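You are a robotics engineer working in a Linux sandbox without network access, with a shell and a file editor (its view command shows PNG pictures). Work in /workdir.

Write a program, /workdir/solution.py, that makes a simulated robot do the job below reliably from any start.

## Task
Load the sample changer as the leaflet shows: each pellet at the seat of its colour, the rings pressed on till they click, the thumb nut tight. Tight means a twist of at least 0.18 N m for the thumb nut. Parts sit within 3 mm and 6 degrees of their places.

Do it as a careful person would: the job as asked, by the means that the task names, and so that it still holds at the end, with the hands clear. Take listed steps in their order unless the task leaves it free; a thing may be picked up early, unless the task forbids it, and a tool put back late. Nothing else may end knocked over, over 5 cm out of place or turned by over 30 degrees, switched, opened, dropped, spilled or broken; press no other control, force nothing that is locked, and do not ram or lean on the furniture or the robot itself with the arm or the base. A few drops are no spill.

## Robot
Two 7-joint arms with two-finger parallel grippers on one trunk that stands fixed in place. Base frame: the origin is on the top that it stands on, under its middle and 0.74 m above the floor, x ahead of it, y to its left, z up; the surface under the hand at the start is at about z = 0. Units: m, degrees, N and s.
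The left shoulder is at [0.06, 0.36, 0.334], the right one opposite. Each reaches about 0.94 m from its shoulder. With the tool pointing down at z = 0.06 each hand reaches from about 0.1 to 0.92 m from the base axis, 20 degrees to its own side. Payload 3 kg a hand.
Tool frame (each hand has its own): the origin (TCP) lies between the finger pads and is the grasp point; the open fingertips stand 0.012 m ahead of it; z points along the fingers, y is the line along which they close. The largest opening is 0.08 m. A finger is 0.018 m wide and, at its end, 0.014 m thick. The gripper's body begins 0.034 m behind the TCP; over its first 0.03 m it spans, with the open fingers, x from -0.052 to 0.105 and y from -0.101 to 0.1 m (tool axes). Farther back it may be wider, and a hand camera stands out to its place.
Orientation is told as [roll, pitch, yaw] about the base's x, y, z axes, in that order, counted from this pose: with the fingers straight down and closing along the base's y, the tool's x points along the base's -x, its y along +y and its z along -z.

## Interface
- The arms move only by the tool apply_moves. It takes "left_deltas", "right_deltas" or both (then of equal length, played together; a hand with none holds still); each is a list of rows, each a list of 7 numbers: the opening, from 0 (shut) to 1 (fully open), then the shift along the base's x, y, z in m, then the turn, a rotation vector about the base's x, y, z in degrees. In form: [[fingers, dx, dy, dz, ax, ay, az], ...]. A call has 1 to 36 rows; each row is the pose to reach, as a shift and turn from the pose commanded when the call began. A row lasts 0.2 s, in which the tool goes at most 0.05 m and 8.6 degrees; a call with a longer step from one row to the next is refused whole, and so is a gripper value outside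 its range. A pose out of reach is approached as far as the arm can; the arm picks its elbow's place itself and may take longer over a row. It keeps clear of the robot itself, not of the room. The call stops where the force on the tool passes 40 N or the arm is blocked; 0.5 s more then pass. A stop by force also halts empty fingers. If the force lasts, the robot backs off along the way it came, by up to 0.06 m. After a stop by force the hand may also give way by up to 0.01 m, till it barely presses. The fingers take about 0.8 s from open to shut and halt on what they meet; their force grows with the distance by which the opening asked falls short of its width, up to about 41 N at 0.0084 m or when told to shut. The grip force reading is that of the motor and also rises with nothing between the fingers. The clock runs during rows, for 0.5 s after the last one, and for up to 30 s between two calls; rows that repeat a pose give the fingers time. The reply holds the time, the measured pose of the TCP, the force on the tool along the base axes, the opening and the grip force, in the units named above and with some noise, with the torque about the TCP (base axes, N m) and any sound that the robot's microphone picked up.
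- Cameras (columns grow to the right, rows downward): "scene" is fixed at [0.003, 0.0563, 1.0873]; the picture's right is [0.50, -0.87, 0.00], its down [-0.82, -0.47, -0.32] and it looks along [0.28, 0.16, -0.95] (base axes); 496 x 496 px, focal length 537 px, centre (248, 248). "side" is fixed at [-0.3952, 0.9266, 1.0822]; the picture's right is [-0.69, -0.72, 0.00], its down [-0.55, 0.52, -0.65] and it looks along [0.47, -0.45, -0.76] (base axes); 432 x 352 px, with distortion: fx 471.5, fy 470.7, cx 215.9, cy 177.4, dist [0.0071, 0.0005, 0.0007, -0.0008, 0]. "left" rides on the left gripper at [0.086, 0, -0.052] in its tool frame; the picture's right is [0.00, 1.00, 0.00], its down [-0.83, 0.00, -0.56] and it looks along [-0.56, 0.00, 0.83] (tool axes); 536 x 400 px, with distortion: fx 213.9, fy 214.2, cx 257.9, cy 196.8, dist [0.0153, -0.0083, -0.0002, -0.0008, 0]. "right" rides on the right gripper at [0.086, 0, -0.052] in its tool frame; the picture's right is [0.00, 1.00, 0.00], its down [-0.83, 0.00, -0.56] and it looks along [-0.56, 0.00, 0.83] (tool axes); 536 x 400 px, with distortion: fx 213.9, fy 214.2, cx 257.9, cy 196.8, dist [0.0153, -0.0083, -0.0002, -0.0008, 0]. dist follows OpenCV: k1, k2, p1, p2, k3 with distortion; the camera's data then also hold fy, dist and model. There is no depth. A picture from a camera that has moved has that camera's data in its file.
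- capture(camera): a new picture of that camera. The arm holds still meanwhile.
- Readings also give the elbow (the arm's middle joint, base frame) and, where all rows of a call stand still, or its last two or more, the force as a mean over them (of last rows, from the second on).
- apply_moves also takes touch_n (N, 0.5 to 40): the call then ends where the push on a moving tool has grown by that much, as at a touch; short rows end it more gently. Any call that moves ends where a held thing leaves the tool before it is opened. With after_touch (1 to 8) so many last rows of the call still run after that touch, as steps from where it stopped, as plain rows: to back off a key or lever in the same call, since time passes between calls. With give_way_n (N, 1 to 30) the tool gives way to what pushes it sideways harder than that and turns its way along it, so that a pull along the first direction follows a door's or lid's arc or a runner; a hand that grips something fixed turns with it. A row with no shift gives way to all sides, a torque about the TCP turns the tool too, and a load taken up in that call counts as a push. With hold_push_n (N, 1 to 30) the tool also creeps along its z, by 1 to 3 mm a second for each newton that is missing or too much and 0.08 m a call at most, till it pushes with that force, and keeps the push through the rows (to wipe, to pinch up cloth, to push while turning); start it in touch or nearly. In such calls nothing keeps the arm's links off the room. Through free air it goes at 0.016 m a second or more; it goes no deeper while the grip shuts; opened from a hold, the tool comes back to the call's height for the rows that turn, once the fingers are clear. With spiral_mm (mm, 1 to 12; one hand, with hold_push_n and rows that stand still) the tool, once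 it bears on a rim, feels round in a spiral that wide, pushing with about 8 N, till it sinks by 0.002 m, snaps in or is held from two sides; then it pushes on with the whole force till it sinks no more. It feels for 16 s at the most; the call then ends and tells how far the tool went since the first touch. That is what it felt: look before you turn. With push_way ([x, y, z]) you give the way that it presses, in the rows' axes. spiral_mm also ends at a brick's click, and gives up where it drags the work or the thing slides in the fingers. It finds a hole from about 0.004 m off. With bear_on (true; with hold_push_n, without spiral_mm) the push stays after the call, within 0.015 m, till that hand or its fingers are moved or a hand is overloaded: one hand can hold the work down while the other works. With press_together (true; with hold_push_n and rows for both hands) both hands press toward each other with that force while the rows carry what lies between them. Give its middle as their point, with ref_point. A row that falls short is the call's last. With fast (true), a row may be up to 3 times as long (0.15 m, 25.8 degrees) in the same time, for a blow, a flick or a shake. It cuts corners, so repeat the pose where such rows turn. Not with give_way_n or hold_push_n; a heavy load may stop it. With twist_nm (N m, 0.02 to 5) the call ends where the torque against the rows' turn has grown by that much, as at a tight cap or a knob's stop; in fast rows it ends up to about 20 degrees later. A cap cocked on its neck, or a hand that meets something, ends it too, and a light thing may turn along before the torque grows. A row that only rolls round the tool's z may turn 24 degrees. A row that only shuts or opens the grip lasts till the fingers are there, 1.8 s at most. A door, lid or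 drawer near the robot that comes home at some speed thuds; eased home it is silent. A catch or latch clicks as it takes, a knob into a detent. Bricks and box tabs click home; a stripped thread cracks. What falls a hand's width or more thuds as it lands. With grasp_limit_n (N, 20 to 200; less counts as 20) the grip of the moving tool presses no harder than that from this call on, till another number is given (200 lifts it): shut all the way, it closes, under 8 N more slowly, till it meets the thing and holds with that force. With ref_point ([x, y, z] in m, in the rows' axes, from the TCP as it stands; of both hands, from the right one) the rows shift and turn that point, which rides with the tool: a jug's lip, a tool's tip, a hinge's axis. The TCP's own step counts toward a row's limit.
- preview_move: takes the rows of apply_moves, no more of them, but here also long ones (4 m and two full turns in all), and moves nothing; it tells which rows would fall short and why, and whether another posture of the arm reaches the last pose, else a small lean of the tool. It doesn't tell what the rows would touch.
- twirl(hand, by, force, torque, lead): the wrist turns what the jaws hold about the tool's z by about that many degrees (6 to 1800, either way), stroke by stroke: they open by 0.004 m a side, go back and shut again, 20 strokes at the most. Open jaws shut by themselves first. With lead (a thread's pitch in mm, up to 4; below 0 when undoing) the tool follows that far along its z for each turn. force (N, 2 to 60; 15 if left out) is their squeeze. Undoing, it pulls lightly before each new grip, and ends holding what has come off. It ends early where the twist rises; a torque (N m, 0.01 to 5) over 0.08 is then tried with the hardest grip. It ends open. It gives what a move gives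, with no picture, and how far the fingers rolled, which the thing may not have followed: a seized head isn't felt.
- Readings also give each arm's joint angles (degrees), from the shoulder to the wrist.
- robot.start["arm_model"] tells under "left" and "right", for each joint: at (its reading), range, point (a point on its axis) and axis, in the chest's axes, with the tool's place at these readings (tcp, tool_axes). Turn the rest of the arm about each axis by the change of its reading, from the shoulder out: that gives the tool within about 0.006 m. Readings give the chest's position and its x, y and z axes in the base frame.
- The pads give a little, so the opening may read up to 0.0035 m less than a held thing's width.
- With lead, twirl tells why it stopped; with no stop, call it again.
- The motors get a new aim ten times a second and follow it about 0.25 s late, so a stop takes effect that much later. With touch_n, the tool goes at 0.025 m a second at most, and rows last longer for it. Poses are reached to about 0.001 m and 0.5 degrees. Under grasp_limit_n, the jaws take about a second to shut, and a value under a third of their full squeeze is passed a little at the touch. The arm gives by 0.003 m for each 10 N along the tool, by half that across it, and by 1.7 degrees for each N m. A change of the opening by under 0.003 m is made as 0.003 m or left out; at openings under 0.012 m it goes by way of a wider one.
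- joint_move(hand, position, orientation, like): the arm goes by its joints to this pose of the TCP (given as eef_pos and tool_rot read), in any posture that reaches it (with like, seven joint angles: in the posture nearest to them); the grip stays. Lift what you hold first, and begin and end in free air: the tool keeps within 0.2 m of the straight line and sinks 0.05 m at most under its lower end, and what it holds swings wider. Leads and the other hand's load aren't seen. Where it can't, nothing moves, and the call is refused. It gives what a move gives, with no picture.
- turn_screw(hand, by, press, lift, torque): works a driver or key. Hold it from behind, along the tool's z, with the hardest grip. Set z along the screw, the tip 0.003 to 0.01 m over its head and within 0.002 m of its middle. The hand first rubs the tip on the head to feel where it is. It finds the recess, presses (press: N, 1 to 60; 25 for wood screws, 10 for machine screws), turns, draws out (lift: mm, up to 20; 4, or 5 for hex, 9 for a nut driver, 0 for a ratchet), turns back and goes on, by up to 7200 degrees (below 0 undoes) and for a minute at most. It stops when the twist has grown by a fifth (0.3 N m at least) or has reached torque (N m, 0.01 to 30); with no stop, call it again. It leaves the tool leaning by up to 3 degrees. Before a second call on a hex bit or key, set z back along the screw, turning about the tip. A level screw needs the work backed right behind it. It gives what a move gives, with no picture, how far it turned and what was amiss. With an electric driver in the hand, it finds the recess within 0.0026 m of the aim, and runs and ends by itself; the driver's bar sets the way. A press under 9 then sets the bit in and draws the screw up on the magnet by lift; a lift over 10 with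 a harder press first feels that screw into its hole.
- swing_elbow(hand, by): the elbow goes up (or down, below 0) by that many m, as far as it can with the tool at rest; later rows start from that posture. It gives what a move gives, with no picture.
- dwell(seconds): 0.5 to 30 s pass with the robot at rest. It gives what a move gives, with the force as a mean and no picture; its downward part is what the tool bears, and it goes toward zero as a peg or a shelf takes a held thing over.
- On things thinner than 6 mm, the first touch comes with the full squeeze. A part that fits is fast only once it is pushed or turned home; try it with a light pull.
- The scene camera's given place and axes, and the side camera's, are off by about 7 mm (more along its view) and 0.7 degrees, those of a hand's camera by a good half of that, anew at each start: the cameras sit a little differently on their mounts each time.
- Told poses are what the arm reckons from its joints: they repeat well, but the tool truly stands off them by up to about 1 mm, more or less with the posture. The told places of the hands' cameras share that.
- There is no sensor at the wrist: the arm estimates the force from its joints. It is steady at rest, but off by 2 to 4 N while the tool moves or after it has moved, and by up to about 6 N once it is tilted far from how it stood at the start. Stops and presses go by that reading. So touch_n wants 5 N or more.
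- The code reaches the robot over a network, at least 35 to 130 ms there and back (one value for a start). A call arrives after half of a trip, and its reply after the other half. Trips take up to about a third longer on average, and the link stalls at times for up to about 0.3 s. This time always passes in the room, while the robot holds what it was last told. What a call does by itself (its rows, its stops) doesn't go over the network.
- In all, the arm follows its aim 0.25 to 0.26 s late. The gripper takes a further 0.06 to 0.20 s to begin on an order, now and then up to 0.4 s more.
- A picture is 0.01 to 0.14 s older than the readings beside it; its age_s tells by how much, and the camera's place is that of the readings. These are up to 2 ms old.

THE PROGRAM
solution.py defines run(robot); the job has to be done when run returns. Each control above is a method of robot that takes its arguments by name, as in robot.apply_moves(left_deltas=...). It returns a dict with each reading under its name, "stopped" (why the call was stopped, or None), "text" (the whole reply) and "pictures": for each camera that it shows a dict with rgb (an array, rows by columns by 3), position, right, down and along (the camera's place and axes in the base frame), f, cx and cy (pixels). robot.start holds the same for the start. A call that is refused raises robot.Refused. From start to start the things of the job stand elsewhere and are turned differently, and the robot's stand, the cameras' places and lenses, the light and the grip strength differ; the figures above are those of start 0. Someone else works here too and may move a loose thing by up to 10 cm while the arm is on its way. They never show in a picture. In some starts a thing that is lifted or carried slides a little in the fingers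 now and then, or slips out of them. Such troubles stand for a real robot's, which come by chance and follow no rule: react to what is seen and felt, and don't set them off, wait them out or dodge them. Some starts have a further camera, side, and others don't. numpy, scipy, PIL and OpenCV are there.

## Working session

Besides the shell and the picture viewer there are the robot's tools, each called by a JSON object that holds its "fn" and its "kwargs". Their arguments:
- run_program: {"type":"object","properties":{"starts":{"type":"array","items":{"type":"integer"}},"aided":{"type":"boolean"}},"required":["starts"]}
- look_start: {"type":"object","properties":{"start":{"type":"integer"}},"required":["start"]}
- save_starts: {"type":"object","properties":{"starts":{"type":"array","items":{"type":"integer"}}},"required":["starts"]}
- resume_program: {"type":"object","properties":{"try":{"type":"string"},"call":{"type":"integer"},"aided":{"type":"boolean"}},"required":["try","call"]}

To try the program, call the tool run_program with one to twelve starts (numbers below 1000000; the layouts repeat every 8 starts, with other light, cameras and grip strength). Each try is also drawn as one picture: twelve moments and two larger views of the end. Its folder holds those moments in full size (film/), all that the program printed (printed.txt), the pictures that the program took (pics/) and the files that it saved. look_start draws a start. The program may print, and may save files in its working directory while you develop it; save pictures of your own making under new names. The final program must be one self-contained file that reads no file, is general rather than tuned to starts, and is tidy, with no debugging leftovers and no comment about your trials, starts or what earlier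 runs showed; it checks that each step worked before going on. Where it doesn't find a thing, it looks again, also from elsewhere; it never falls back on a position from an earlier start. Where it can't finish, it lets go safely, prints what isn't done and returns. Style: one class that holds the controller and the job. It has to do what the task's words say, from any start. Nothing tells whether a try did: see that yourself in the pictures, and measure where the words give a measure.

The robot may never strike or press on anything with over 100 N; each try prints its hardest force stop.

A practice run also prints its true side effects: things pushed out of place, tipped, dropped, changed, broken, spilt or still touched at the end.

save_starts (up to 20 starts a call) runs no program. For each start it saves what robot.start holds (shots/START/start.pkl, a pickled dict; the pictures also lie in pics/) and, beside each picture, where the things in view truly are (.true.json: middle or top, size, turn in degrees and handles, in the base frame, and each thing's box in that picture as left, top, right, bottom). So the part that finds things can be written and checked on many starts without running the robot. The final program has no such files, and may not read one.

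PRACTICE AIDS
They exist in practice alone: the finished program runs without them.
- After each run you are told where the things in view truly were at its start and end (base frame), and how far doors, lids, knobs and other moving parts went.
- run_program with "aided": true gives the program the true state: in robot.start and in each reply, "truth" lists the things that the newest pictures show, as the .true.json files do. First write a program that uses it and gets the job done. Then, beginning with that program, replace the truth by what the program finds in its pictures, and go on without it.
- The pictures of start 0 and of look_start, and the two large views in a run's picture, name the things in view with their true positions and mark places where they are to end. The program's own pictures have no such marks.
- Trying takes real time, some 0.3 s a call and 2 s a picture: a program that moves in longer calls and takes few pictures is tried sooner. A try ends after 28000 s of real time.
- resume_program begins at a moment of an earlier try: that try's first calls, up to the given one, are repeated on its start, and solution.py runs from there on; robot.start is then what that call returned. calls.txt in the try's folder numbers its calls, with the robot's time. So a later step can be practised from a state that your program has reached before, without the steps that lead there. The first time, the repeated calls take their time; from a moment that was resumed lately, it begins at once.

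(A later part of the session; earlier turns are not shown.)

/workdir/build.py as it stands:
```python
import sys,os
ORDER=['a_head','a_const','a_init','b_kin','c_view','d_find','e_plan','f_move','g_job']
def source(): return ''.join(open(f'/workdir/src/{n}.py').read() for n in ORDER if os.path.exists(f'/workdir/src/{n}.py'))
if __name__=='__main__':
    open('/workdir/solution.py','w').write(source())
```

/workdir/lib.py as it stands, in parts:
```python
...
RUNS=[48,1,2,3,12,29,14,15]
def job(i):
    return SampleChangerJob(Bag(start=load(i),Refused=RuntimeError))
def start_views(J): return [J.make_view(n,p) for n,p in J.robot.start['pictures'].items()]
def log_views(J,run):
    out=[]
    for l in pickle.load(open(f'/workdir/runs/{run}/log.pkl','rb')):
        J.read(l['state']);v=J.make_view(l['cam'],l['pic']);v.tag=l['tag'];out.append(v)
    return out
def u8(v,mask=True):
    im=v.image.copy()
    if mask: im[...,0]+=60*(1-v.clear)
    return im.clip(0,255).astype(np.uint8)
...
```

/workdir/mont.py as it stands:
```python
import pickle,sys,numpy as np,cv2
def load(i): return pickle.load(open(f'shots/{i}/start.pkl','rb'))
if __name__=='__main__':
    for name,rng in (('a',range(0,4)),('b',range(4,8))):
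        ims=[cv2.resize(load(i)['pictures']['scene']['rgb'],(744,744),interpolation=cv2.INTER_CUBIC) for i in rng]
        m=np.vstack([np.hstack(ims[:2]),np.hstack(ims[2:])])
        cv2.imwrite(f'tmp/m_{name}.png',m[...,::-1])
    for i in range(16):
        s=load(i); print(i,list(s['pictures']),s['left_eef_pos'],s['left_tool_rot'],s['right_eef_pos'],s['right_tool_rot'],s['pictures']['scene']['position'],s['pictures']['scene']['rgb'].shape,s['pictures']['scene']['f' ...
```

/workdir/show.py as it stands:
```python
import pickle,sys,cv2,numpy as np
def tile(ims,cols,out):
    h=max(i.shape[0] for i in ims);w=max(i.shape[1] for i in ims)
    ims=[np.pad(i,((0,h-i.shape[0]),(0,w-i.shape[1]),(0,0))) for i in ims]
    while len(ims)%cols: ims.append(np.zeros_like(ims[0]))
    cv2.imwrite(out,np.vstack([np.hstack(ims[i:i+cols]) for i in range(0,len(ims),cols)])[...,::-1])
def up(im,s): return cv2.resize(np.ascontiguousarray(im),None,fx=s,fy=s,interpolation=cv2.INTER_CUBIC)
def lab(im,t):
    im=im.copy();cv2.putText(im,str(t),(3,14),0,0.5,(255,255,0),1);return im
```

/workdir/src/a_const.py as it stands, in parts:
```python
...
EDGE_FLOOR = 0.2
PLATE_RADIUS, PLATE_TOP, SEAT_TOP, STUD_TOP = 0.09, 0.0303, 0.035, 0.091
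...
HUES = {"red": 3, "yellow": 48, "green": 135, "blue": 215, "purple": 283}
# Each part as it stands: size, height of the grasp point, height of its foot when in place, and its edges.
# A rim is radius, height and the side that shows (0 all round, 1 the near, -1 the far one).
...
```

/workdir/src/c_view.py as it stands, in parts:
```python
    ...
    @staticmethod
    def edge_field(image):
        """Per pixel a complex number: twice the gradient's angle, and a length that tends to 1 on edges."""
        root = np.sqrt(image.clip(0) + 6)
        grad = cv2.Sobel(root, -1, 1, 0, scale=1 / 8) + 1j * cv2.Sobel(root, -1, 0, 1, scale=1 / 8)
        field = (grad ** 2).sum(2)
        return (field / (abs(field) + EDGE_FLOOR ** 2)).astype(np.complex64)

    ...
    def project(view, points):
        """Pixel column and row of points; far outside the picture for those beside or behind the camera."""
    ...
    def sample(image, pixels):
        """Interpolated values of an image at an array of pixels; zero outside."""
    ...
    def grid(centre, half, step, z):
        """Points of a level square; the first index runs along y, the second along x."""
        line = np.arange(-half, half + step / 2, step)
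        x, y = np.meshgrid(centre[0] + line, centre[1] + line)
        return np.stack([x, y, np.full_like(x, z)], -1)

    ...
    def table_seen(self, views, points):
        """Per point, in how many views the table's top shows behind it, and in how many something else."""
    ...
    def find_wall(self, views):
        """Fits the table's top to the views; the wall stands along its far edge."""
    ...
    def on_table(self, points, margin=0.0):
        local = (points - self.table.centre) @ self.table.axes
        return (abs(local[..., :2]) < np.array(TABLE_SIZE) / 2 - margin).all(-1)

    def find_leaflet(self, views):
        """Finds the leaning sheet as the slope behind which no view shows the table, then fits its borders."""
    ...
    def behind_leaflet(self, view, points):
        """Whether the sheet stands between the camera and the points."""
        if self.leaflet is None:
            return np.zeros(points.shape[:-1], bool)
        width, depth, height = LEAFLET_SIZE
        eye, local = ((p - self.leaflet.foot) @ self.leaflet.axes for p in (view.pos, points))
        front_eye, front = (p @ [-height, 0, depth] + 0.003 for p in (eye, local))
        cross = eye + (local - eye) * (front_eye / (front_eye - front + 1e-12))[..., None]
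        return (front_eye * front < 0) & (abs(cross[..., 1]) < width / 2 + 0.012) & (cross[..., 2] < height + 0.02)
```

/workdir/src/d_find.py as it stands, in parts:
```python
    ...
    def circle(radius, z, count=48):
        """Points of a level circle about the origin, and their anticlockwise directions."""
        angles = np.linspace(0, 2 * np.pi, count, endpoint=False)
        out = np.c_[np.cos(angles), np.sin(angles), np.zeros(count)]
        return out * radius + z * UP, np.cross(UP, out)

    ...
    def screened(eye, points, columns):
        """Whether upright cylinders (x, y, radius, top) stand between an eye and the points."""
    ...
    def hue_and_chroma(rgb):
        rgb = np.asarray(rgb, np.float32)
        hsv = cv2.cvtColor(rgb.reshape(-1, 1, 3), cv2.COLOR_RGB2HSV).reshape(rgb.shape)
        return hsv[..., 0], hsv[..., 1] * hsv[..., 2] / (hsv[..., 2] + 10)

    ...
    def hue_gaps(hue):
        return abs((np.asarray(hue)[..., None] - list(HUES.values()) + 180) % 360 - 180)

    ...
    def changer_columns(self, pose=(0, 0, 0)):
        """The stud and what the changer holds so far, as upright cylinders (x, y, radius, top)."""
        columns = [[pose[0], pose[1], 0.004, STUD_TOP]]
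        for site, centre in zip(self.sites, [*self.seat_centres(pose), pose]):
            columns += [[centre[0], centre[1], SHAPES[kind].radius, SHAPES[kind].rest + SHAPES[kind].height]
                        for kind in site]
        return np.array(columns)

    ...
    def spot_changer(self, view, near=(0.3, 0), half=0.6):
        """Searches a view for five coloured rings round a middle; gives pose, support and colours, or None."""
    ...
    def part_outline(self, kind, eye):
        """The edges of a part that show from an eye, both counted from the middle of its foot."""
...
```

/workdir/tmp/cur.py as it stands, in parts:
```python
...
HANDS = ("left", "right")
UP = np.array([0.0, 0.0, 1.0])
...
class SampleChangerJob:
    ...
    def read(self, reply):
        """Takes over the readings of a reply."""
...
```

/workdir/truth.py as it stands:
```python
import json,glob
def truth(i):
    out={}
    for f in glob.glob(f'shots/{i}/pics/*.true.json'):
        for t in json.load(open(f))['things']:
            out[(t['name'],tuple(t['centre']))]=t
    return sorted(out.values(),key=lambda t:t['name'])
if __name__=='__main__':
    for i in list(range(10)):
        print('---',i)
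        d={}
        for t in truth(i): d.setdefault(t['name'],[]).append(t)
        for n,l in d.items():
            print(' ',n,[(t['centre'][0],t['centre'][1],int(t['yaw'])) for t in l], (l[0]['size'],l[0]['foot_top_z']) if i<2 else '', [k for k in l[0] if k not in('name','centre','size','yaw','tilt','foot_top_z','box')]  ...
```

View /workdir/tmp/a.png

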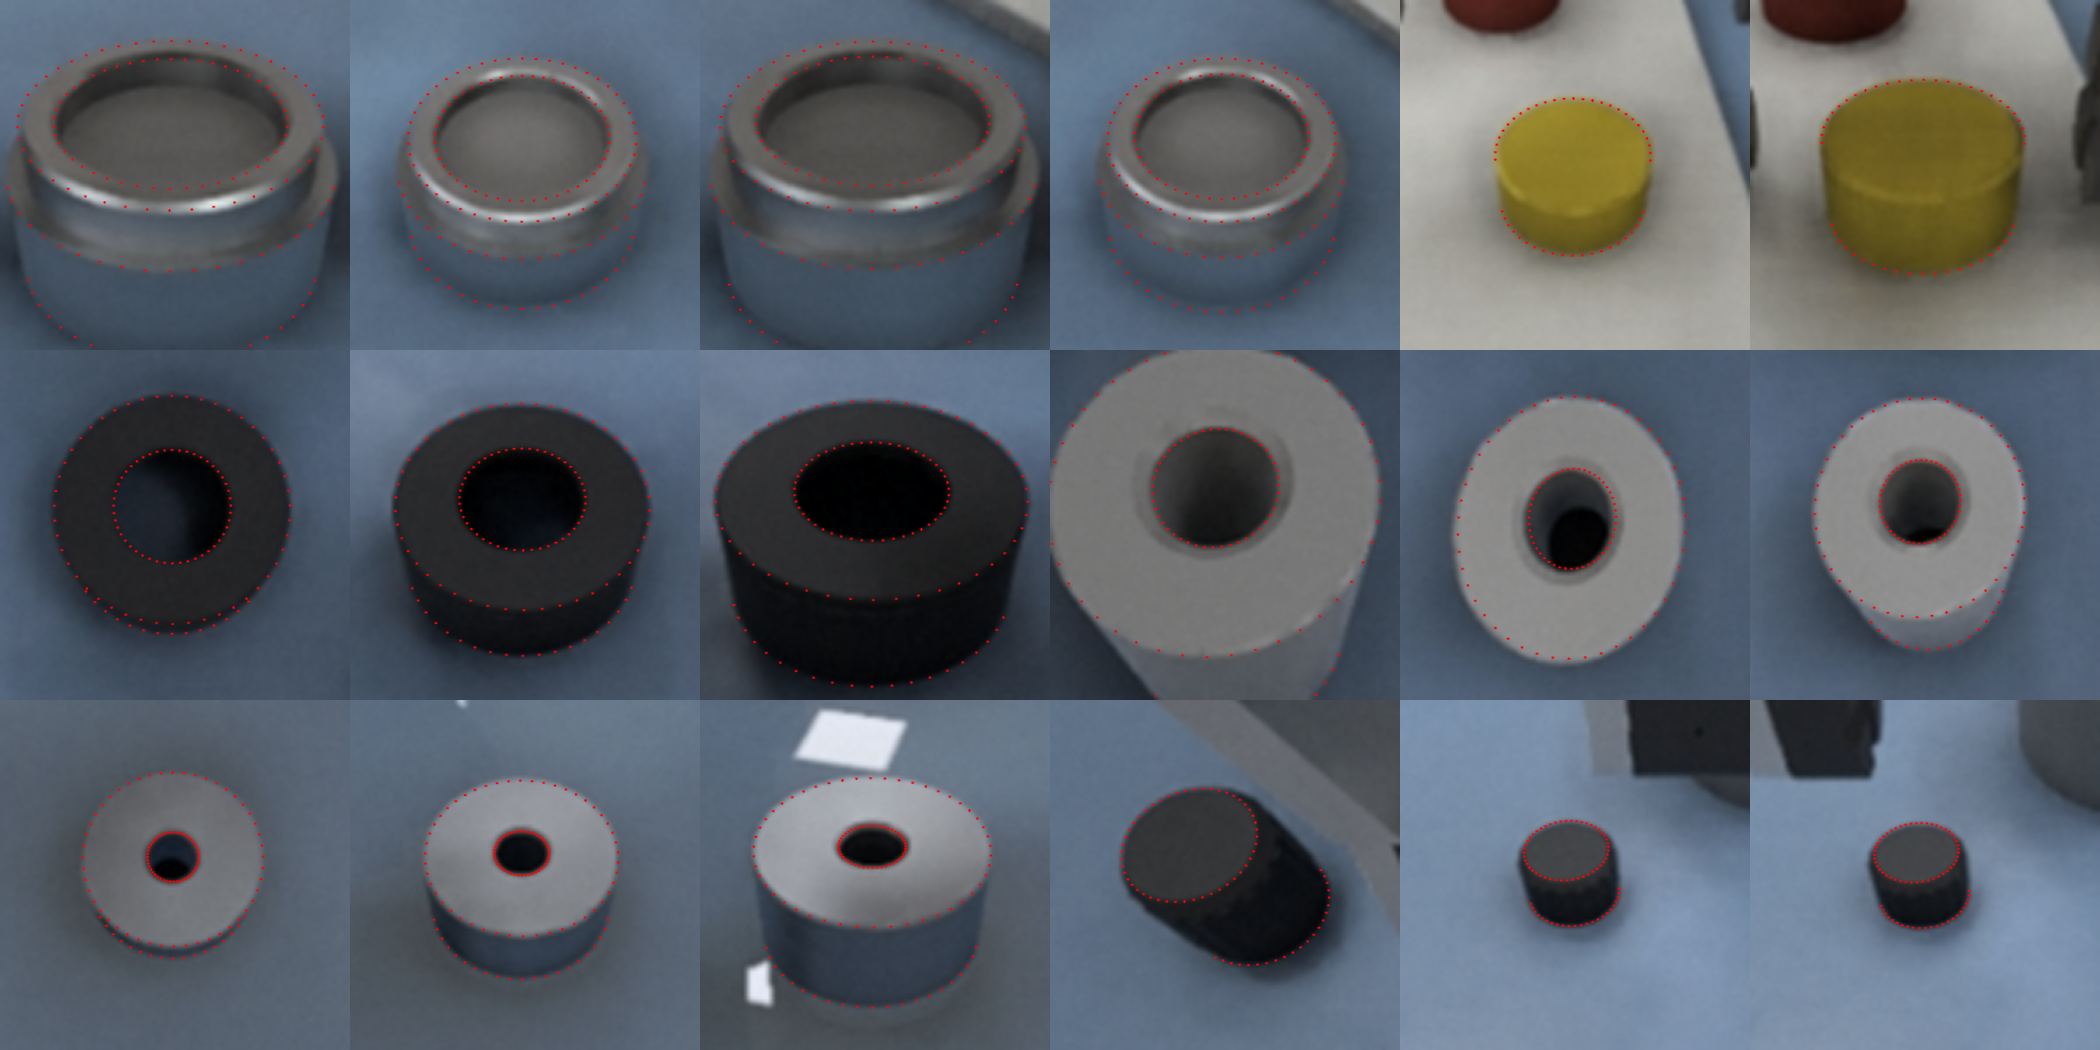

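```bash
cd /workdir; python - <<'E'
s=open('src/a_const.py').read()
i=s.index('# Each part as it stands')
s=s[:i]+'''# Each part as it stands: its size, the height of the grasp point, the height of its foot when in place,
# a radius at which its top shows its colour, the height of its outer wall, and its rims.
# A rim is radius, height and the side that shows (0 all round, 1 the near, -1 the far one).
SHAPES = {
    "cup": Bag(radius=0.02, height=0.02, grasp=0.0185, rest=0.0303, face=0.007, wall=0.014,
               rims=[(0.0175, 0.0197, 0), (0.01345, 0.0196, 0), (0.0199, 0.0141, 1), (0.02, 0, 1)]),
    "pellet": Bag(radius=0.013, height=0.012, grasp=0.017, rest=0.0463, face=0.007, wall=0.012,
                  rims=[(0.0127, 0.0116, -1), (0.0127, 0.0003, 1)]),
    "ring": Bag(radius=0.021, height=0.017, grasp=0.016, rest=0.0435, face=0.0158, wall=0.017,
                rims=[(0.02095, 0.0169, 0), (0.0104, 0.0169, 0), (0.021, 0.0006, 1)]),
    "spacer": Bag(radius=0.011, height=0.034, grasp=0.032, rest=0.0303, face=0.008, wall=0.034,
                  rims=[(0.0109, 0.034, 0), (0.00425, 0.0334, 0), (0.011, 0.0008, 1)]),
    "cover": Bag(radius=0.0158, height=0.018, grasp=0.018, rest=0.0643, face=0.0105, wall=0.018,
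                 rims=[(0.01575, 0.018, 0), (0.0045, 0.018, 0), (0.0158, 0.004, 1)]),
    "nut": Bag(radius=0.015, height=0.019, grasp=0.016, rest=0.0823, face=0.007, wall=0.016,
               rims=[(0.0129, 0.019, 0), (0.0147, 0.0005, 1)])}
COVER_RADIUS, CARD_TOP = 0.088, 0.006
'''
open('src/a_const.py','w').write(s)
E
cat >> src/d_find.py <<'E'

    def agreement(self, view, points, directions):
        """How well the picture's edges run along outlines (last axis but one), from -1 to 1."""
        pixels = self.project(view, points)
        along = self.project(view, points + 1e-3 * directions) - pixels
        along = along[..., 0] + 1j * along[..., 1]
        clear = self.sample(view.clear, pixels)
        match = -(self.sample(view.flow, pixels) * np.conj(along / (abs(along) + 1e-9)) ** 2).real
        return (match * clear).sum(-1) / np.maximum(clear.sum(-1), 0.7 * clear.shape[-1])

    def in_sight(self, view, points, grain=0.0035):
        """Whether a view shows points near the table's top well enough to find parts there."""
        flat = points.reshape(-1, 3)
        good = (self.sample(view.clear, self.project(view, flat)) > 0.99) & (self.grain(view, flat) < grain)
        good &= self.on_table(flat) & ~self.behind_leaflet(view, flat)
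        if self.changer is not None:
            plate = [*self.changer.pose[:2], PLATE_RADIUS, SEAT_TOP]
            good[good] = ~self.screened(view.pos, flat[good], np.vstack([plate, self.changer_columns(self.changer.pose)]))
        return good.reshape(points.shape[:-1])

    def round_spots(self, view):
        """Places at the parts' height round which the edges run in circles."""
        step, level = 0.0016, 0.018
        coarse = self.grid(self.table.centre, 0.82, 0.02, level)
        coarse = coarse[self.in_sight(view, coarse)]
        if not len(coarse):
            return []
        low, high = coarse.min(0) - 0.04, coarse.max(0) + 0.04
        x, y = np.meshgrid(np.arange(low[0], high[0], step), np.arange(low[1], high[1], step))
        points = np.stack([x, y, np.full_like(x, level)], -1)
        pixels = self.project(view, points)
        floor = EDGE_FLOOR * (step / self.grain(view, points).clip(0.7 * step, 2 * step))
        field = self.edge_field(self.sample(view.smooth, pixels), floor) * self.sample(view.clear, pixels)
        patch = self.grid((0, 0), 0.0256, step, 0)
        patch = patch[..., 0] + 1j * patch[..., 1]
        score = 0
        for radius in (0.0115, 0.014, 0.017, 0.0205):
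            band = np.exp(-((abs(patch) - radius) / 0.0015) ** 2)
            kernel = band / band.sum() * np.exp(2j * np.angle(patch))
            score = np.maximum(score, cv2.filter2D(field.real, -1, kernel.real) + cv2.filter2D(field.imag, -1, kernel.imag))
        peaks = (score == maximum_filter(score, 9)) & (score > 0.25)
        spots = points[peaks][np.argsort(-score[peaks])]
        return spots[self.in_sight(view, spots)][:60]

    def looks_like(self, view, kind, foot):
        """Whether the colours at a place suit a kind of part: its colour's name, or None."""
        shape = SHAPES[kind]
        face, core, around = (self.sample(view.smooth, self.project(view, foot + self.circle(radius, z, 24)[0]))
                              for radius, z in ((shape.face, shape.height), (0.001, shape.height),
                                                (shape.radius + 0.011, 0.004)))
        hue, chroma = self.hue_and_chroma(np.median(face, 0))
        top, middle, ground = np.median(face.mean(1)), np.median(core.mean(1)), np.percentile(around.mean(1), 65)
        self.dbg = (hue, chroma, top / ground, middle / top, np.percentile(face.mean(1), 85) / ground)
        if kind == "pellet":
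            name = list(HUES)[self.hue_gaps(hue).argmin()]
            return name if self.hue_gaps(hue).min() < 25 and chroma > (0.45 if name == "blue" else 0.25) else None
        if kind in ("ring", "nut"):
            return "black" if top < 0.65 * ground and chroma < 0.3 else None
        if kind == "cup":
            return "grey" if top > 0.5 * ground and chroma < 0.22 and middle > 0.75 * top else None
        return "grey" if top > 0.65 * ground and chroma < 0.22 and middle < 0.85 * top else None

    def identify(self, view, spot):
        """The part that best explains a round spot, or None."""
        options = []
        shifts = self.grid((0, 0), 3 * self.grain(view, spot).clip(0.0008, 0.0015), self.grain(view, spot).clip(0.0008, 0.0015), 0).reshape(-1, 1, 3)
        for kind, shape in SHAPES.items():
            base = CARD_TOP if kind == "pellet" else 0.0
            for level in {shape.height, min(shape.height, 0.018) - 0.005}:
                foot = view.pos + (spot - view.pos) * (view.pos[2] - base - level) / (view.pos[2] - spot[2]) - level * UP
                points, directions = self.part_outline(kind, view.pos - foot)
                scores = self.agreement(view, foot + shifts + points, directions)
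                foot = foot + shifts[scores.argmax(), 0]
                colour = self.looks_like(view, kind, foot) if scores.max() > 0.2 else None
                if colour:
                    options.append(Bag(kind=kind, colour=colour, foot=foot, score=scores.max(),
                                       grain=float(self.grain(view, foot)), dbg=self.dbg))
        return options

    def detect(self, view):
        """The loose parts that a view shows."""
        options = [part for spot in self.round_spots(view) for part in self.identify(view, spot)]
        parts = []
        for part in sorted(options, key=lambda part: -part.score):
            if all(np.linalg.norm(part.foot[:2] - other.foot[:2]) > SHAPES[part.kind].radius + SHAPES[other.kind].radius - 0.003
                   for other in parts):
                parts.append(part)
        return parts
E
python - <<'E'
s=open('src/c_view.py').read()
s=s.replace('def edge_field(image):','def edge_field(image, floor=EDGE_FLOOR):').replace('abs(field) + EDGE_FLOOR ** 2','abs(field) + floor ** 2')
open('src/c_view.py','w').write(s)
E
cat > t_det.py <<'E'
from lib import *
KIND={'sample cup':'cup','snap ring':'ring','white spacer':'spacer','dust cover':'cover'}
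out=[]
for i in RUNS:
    J=job(i);V=start_views(J)+log_views(J,f'009_start{i}');J.find_wall(V);J.find_leaflet(V)
    S=[s for s in (J.spot_changer(v) for v in V if v.name in HANDS) if s];J.changer=S[0]
    t=time.time()
    for k,v in enumerate(V):
        for p in J.detect(v): p.run=i;p.view=k;p.cam=v.name;out.append(p)
    print(i,(time.time()-t)/len(V))
pickle.dump(out,open('tmp/det.pkl','wb'))
for i in RUNS:
    T=[t['centre'][:2] for t in truth(i)]
    D=[p for p in out if p.run==i and p.kind in('ring','nut') and p.score>.45 and p.cam in HANDS and np.linalg.norm(np.array(T)-p.foot[:2],axis=1).min()>.03]
    C=[]
    for p in D:
        for c in C:
            if np.linalg.norm(c[0].foot-p.foot)<.025: c.append(p);break
        else: C.append([p])
    print(i,[(''.join(p.kind[0] for p in c),np.median([p.foot[:2] for p in c],0).round(3).tolist()) for c in C])
E
python t_det.py
```

```text
48 0.4184328487941197
1 0.3312075138092041
2 0.37573940413338797
3 0.43425609384264263
12 0.40510123116629465
29 0.37887544291360037
14 0.42881100518362864
15 0.44720258031572613
48 [('n', [0.494, 0.503]), ('n', [0.497, 0.37]), ('rr', [0.182, -0.055]), ('rr', [0.215, -0.17]), ('nn', [0.282, -0.22])]
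1 [('rrrr', [0.596, -0.576]), ('rrrrr', [0.385, -0.513]), ('n', [0.729, -0.461])]
2 [('nnn', [0.518, 0.083]), ('nn', [0.585, 0.187])]
3 [('n', [0.484, 0.103])]
12 []
29 [('rrrr', [0.58, -0.66]), ('rrrrr', [0.555, -0.514]), ('nnnnn', [0.48, -0.564]), ('nn', [0.498, -0.043]), ('n', [0.521, -0.073]), ('nn', [0.583, -0.151]), ('n', [0.482, -0.027])]
14 [('nnn', [0.446, 0.001]), ('nnn', [0.551, 0.094]), ('n', [0.603, 0.136]), ('nn', [0.481, 0.034])]
15 [('n', [0.487, 0.089])]/workdir/tmp/cur.py:679: RuntimeWarning: invalid value encountered in scalar divide
  self.dbg = (hue, chroma, top / ground, middle / top, np.percentile(face.mean(1), 85) / ground)
/workdir/tmp/cur.py:679: RuntimeWarning: divide by zero encountered in scalar divide
  self.dbg = (hue, chroma, top / ground, middle / top, np.percentile(face.mean(1), 85) / ground)
```

```bash
cd /workdir; sed -i 's/p @ \[-height, 0, depth\] + 0.003/p @ [-height, 0, depth] - 0.003/' src/c_view.py; cat > t_tab.py <<'E'
from lib import *
ims=[]
for i in RUNS:
    J=job(i);V=start_views(J)+log_views(J,f'009_start{i}');J.find_wall(V)
    P=J.grid((0,0),1.1,.01,0)@J.table.axes.T+J.table.centre;t,o=J.table_seen(V,P)
    im=np.dstack([np.minimum(o,3)*40*(t==0),np.minimum(t,3)*80,0*t]).astype(np.uint8);im[J.on_table(P)&~J.on_table(P,.011)]=255
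    for c in ([0,0,0],[.06,.36,0],[.06,-.36,0]):
        l=((np.array(c)-J.table.centre)@J.table.axes+1.1)*100;cv2.circle(im,(int(l[0]),int(l[1])),6,(0,0,255),-1)
    ims.append(lab(im[:,40:180],i))
tile(ims,8,'tmp/a.png')
E
python t_tab.py
```

```text
(no output)
```

View /workdir/tmp/a.png

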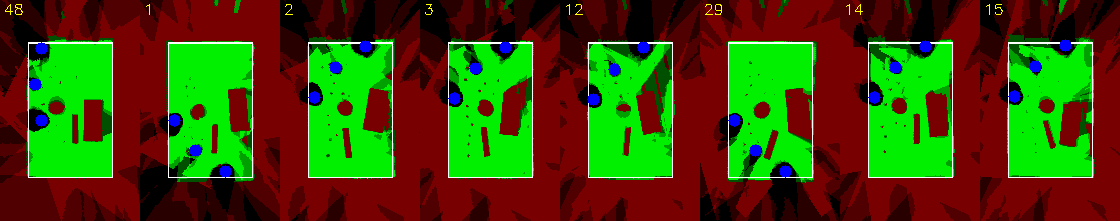

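```bash
cd /workdir; python - <<'E'
from truth import *
for i in range(8):
    d={}
    for j in range(i,56,8):
        for t in truth(j): d.setdefault(t['name'],set()).add(tuple(t['centre'][:2]))
    print(i,{k:len(v) for k,v in d.items() if 'pellet' not in k},d.get('thumb nut'))
E
```

```text
0 {'dust cover': 1, 'sample changer': 1, 'sample cup': 5, 'snap ring': 4, 'white spacer': 1} None
1 {'dust cover': 1, 'sample changer': 1, 'sample cup': 5, 'snap ring': 3, 'white spacer': 1} None
2 {'dust cover': 1, 'sample changer': 1, 'sample cup': 5, 'snap ring': 3, 'white spacer': 1} None
3 {'dust cover': 1, 'sample changer': 1, 'sample cup': 5, 'snap ring': 3, 'white spacer': 1} None
4 {'dust cover': 1, 'sample changer': 1, 'sample cup': 5, 'snap ring': 3, 'white spacer': 1} None
5 {'dust cover': 1, 'sample changer': 1, 'sample cup': 5, 'snap ring': 3, 'white spacer': 1} None
6 {'dust cover': 1, 'sample changer': 1, 'sample cup': 5, 'snap ring': 3, 'white spacer': 1} None
7 {'dust cover': 1, 'sample changer': 1, 'sample cup': 5, 'snap ring': 3, 'white spacer': 1} None
```

```bash
cd /workdir; cat >> lib.py <<'E'
def draw_parts(J,v,im,D,sc=1):
    for p in D:
        P,_=J.part_outline(p.kind,v.pos-p.foot)
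        for x in J.project(v,P+p.foot): cv2.circle(im,tuple(int(a) for a in((x+.5)*sc-.5)*16),8,(255,0,0),-1,cv2.LINE_AA,4)
        x=(J.project(v,p.foot+[0,0,.01])*sc).astype(int);cv2.putText(im,'%s %.2f'%(p.kind[:3],p.score),(int(x[0])+10,int(x[1])),0,.4,(255,255,0),1)
E
cat > t_d2.py <<'E'
from lib import *
i=2;J=job(i);V=start_views(J)+log_views(J,f'009_start{i}');J.find_wall(V);J.find_leaflet(V)
J.changer=[s for s in (J.spot_changer(v) for v in V if v.name in HANDS) if s][0]
ims=[]
for v in (V[10],V[12]):
    im=up(u8(v),1.6);draw_parts(J,v,im,J.detect(v),1.6);ims.append(im)
    for s in J.round_spots(v): cv2.circle(im,tuple((J.project(v,s)*1.6).astype(int).tolist()),2,(0,255,0),-1)
tile(ims,2,'tmp/a.png')
E
python t_d2.py 2>/dev/null
```

```text
(no output)
```

View /workdir/tmp/a.png

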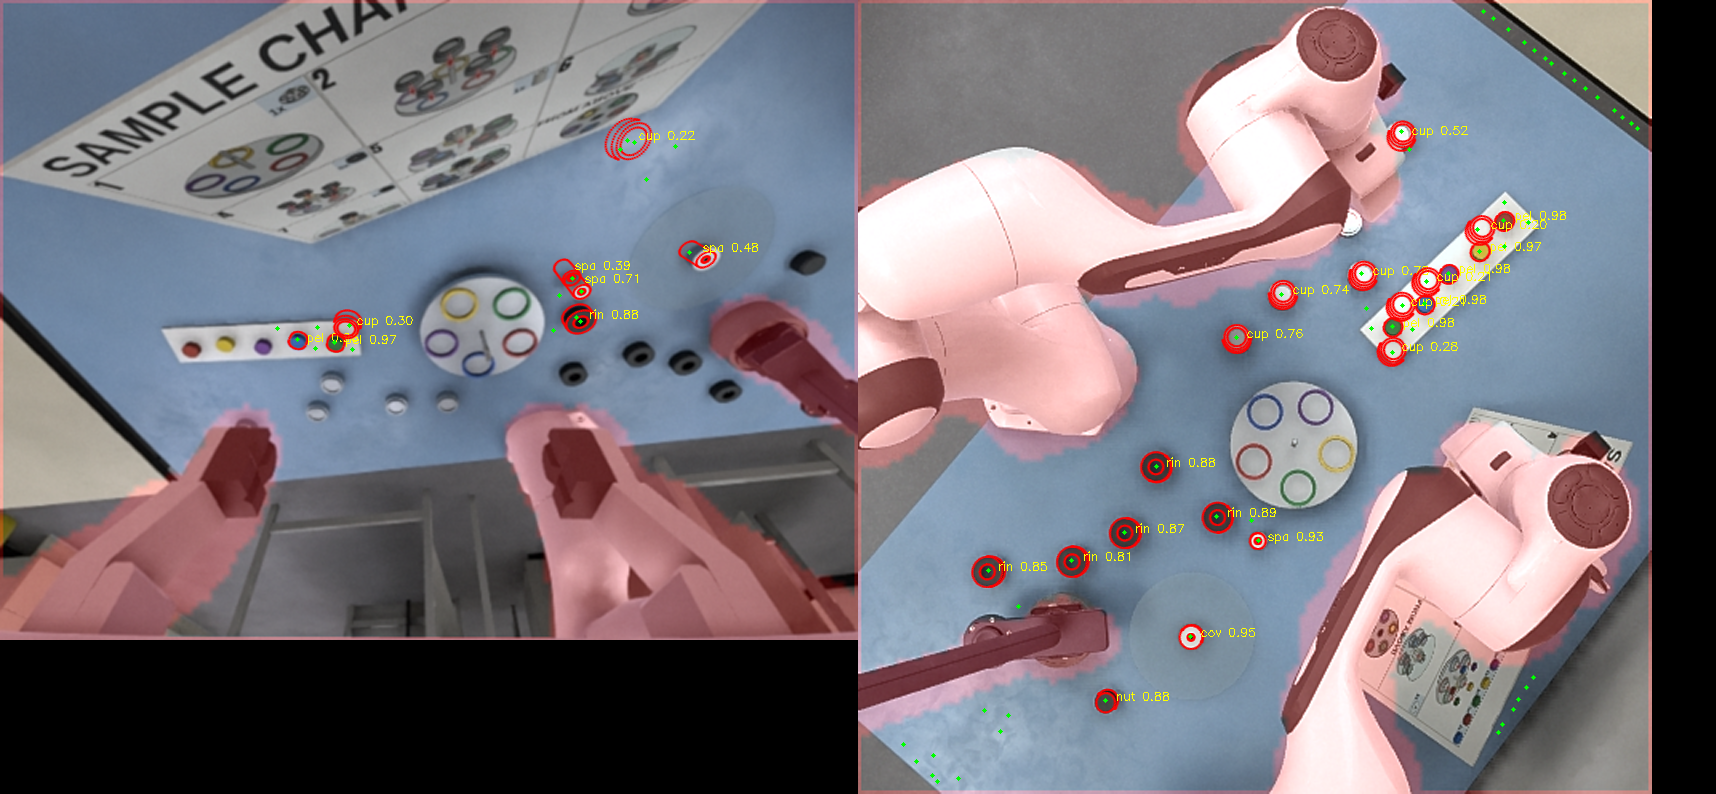

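```bash
cd /workdir; sed -i 's/def in_sight(self, view, points, grain=0.0035)/def in_sight(self, view, points, grain=0.006)/' src/d_find.py; cat > t_det.py <<'E'
from lib import *
import warnings;warnings.simplefilter('ignore')
from multiprocessing import Pool
def one(i):
    cv2.setNumThreads(1);out=[];vis=[]
    J=job(i);V=start_views(J)+log_views(J,f'009_start{i}');J.find_wall(V);J.find_leaflet(V)
    S=[s for s in (J.spot_changer(v) for v in V if v.name in HANDS) if s];J.changer=S[0]
    V=[(i,v) for v in V]
    for j in range(i%8,56,8):
        if j!=i: V+=[(j,v) for v in start_views(job(j))]
    G=pickle.load(open('tmp/gt.pkl','rb'))[i%8] if os.path.exists('tmp/gt.pkl') else []
    for k,(j,v) in enumerate(V):
        for p in J.detect(v): p.run=i%8;p.view=(j,k);p.cam=v.name;out.append(p)
        for kind,col,c in G:
            P=np.r_[c,0]+J.circle(.03,.01,8)[0]
            if J.in_sight(v,P).all(): vis.append((i%8,(j,k),v.name,kind,col,c,float(J.grain(v,np.r_[c,0]))))
    return out,vis
import os
R=Pool(2).map(one,RUNS);out=sum((r[0] for r in R),[]);vis=sum((r[1] for r in R),[])
pickle.dump((out,vis),open('tmp/det.pkl','wb'))
if not os.path.exists('tmp/gt.pkl'):
  KIND={'sample cup':'cup','snap ring':'ring','white spacer':'spacer','dust cover':'cover'};GT={}
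  for i in range(8):
    G=[(KIND.get(t['name'],'pellet'),t['name'].split()[0] if 'pellet' in t['name'] else None,np.array(t['centre'][:2])) for t in truth(i) if 'changer' not in t['name']]
    D=[p for p in out if p.run==i and p.kind in('ring','nut') and p.score>.7 and np.linalg.norm(np.array([g[2] for g in G])-p.foot[:2],axis=1).min()>.035]
    C=[]
    for p in D:
        for c in C:
            if np.linalg.norm(c[0].foot-p.foot)<.035: c.append(p);break
        else: C.append([p])
    C=[c for c in C if len(c)>2]
    print(i,[(''.join(p.kind[0] for p in c),np.median([p.foot[:2] for p in c],0).round(3).tolist()) for c in C])
    GT[i]=G+[(max(('ring','nut'),key=lambda k:sum(p.kind==k for p in c)),None,np.median([p.foot[:2] for p in c],0)) for c in C]
  pickle.dump(GT,open('tmp/gt.pkl','wb'))
E
cat > t_stat.py <<'E'
from lib import *
out,vis=pickle.load(open('tmp/det.pkl','rb'));GT=pickle.load(open('tmp/gt.pkl','rb'))
for p in out:
    g=min(GT[p.run],key=lambda g:np.linalg.norm(g[2]-p.foot[:2])+.012*(g[0]!=p.kind));p.d=np.linalg.norm(g[2]-p.foot[:2]);p.true=g[0] if p.d<(.02 if p.cam in HANDS else .035) else None;p.ok=p.true==p.kind and(g[1] in(None,p.colour))
pc=lambda a,q:np.percentile(a,q).round(2) if len(a) else '-'
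for kind in SHAPES:
    for lo,hi in((0,.0025),(.0025,.004),(.004,.006)):
        D=[p for p in out if p.kind==kind and lo<p.grain<=hi]
        W=[v for v in vis if v[3]==kind and lo<v[6]<=hi]
        sc=[max([p.score for p in out if p.run==v[0] and p.view==v[1] and p.kind==kind and np.linalg.norm(p.foot[:2]-v[5])<.035],default=0) for v in W]
        print(kind,hi,'n',len(W),'true',pc(sc,[2,10,25,50]),'false',sorted([(round(float(p.score),2),(p.true or '')[:3]) for p in D if not p.ok])[::-1][:5])
    F=np.array([p.dbg for p in out if p.kind==kind and p.ok and p.score>.5]);print('   feat',pc(F[:,1],[0,2,98,100]),pc(F[:,2],[0,2,98,100]),pc(F[:,3],[0,2,98,100]))
for c in HUES:
    F=np.array([p.dbg for p in out if p.colour==c and p.ok and p.score>.5]);print(c,pc((F[:,0]+30)%360-30,[0,50,100]),pc(F[:,1],[0,2,50]))
E
time python t_det.py; python t_det.py; python t_stat.py
```

```text
0 [('rrrrrrrrrrrrr', [0.175, -0.058]), ('rrrrrrrrrrrr', [0.21, -0.172]), ('nnnnnnnnnn', [0.278, -0.222])]
1 [('rrrrrrrrrrrrrrrrrrrrrrr', [0.595, -0.584]), ('rrrrrrrrrrrrrrrrrrrrr', [0.385, -0.521]), ('nnnnnnnnnnnnnnnnnnnnnnnnnnnn', [0.723, -0.467])]
2 [('nnnnnnnnnnnnnnn', [0.05, -0.103]), ('rrrrrrrrrrrrr', [-0.102, 0.087]), ('rrrrrrrrrrr', [0.015, 0.096])]
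3 [('rnrrrrrrrrrr', [0.175, 0.044]), ('nnnnnnnnnnnnn', [0.102, -0.033]), ('rrrrrr', [-0.062, 0.059])]
4 [('nnnnnnnnn', [0.058, -0.094]), ('rrrrrrrrrrrrrr', [0.108, 0.095]), ('rrrrrrrrrr', [-0.01, 0.112])]
5 [('nnnnnnnnnnnnnnnnnnnnnnnn', [0.479, -0.564]), ('rrrrrrrrrrrrrrrrrrrrr', [0.576, -0.659]), ('rrrrrrrrrrrrrrrrrrrrrrrrrrr', [0.554, -0.514])]
6 [('rrrrrrrrr', [-0.079, 0.088]), ('rrrrrrrrrr', [0.031, 0.134]), ('nnnnnnnnn', [-0.003, -0.108])]
7 [('nnnnnnnnnn', [0.122, -0.094]), ('rrrrrrrrr', [0.038, -0.13]), ('rnrrrnrrrrrr', [0.077, 0.064])]
cup 0.0025 n 337 true [0.61 0.66 0.69 0.73] false [(0.51, ''), (0.51, ''), (0.48, ''), (0.48, ''), (0.47, '')]
cup 0.004 n 364 true [0.53 0.58 0.62 0.65] false [(0.77, 'cov'), (0.68, ''), (0.64, ''), (0.63, ''), (0.59, '')]
cup 0.006 n 84 true [0.45 0.5  0.53 0.56] false [(0.76, 'cov'), (0.74, 'cov'), (0.69, 'cov'), (0.69, 'cov'), (0.68, 'cov')]
   feat [0.   0.   0.08 0.19] [0.63 0.88 1.72 2.27] [0.96 0.98 1.07 1.12]
pellet 0.0025 n 367 true [0.96 0.96 0.97 0.97] false []
pellet 0.004 n 549 true [0.94 0.95 0.96 0.97] false []
pellet 0.006 n 124 true [0.87 0.93 0.94 0.95] false [(0.24, '')]
   feat [0.26 0.33 0.65 0.67] [0.2  0.36 0.77 0.86] [0.84 0.95 1.03 2.2 ]
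ring 0.0025 n 214 true [0.79 0.81 0.83 0.85] false [(0.62, 'cup'), (0.45, ''), (0.37, ''), (0.31, ''), (0.28, 'pel')]
ring 0.004 n 250 true [0.73 0.82 0.87 0.89] false [(0.92, ''), (0.91, ''), (0.91, ''), (0.91, ''), (0.9, '')]
ring 0.006 n 105 true [0.06 0.81 0.83 0.84] false [(0.82, ''), (0.81, ''), (0.79, ''), (0.79, ''), (0.61, '')]
   feat [0.   0.02 0.16 0.2 ] [0.21 0.36 0.55 0.6 ] [0.02 0.04 1.29 1.48]
spacer 0.0025 n 62 true [0.69 0.7  0.74 0.82] false [(0.58, ''), (0.56, ''), (0.56, ''), (0.51, ''), (0.49, '')]
spacer 0.004 n 54 true [0.61 0.67 0.68 0.72] false [(0.68, ''), (0.63, ''), (0.61, ''), (0.57, ''), (0.56, '')]
spacer 0.006 n 30 true [0.  0.  0.  0.6] false [(0.46, 'cov'), (0.37, 'cov'), (0.37, ''), (0.34, 'cup'), (0.33, 'pel')]
   feat [0.   0.01 0.08 0.17] [0.77 1.2  1.7  1.8 ] [0.16 0.17 0.79 0.82]
cover 0.0025 n 26 true [0.71 0.84 0.85 0.91] false [(0.43, ''), (0.42, ''), (0.37, ''), (0.35, 'pel'), (0.34, 'pel')]
cover 0.004 n 73 true [0.61 0.66 0.74 0.8 ] false [(0.59, ''), (0.48, ''), (0.47, ''), (0.43, ''), (0.38, '')]
cover 0.006 n 12 true [0.   0.   0.   0.58] false [(0.52, ''), (0.49, 'cup'), (0.48, 'spa'), (0.37, 'spa'), (0.33, 'spa')]
   feat [0.   0.01 0.1  0.13] [0.98 1.01 1.85 1.96] [0.06 0.09 0.72 0.8 ]
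nut 0.0025 n 32 true [0.85 0.88 0.89 0.9 ] false [(0.63, 'rin'), (0.58, 'cup'), (0.56, ''), (0.55, 'rin'), (0.54, '')]
nut 0.004 n 51 true [0.8  0.82 0.83 0.85] false [(0.68, ''), (0.67, ''), (0.65, 'rin'), (0.57, 'rin'), (0.53, '')]
nut 0.006 n 16 true [0.68 0.75 0.77 0.79] false [(0.85, 'rin'), (0.8, 'rin'), (0.8, ''), (0.79, 'rin'), (0.77, 'rin')]
   feat [0.   0.01 0.12 0.13] [0.17 0.35 0.53 0.54] [0.96 0.97 1.05 1.05]
red [2.6  6.21 8.01] [0.37 0.45 0.55]
yellow [47.3  49.78 61.17] [0.47 0.5  0.62]
green [115.51 125.6  135.45] [0.26 0.28 0.4 ]
blue [213.97 215.58 217.43] [0.45 0.53 0.62]
purple [269.61 274.92 280.19] [0.28 0.33 0.42]
real	1m45.428s
user	3m24.027s
sys	0m3.545s
```

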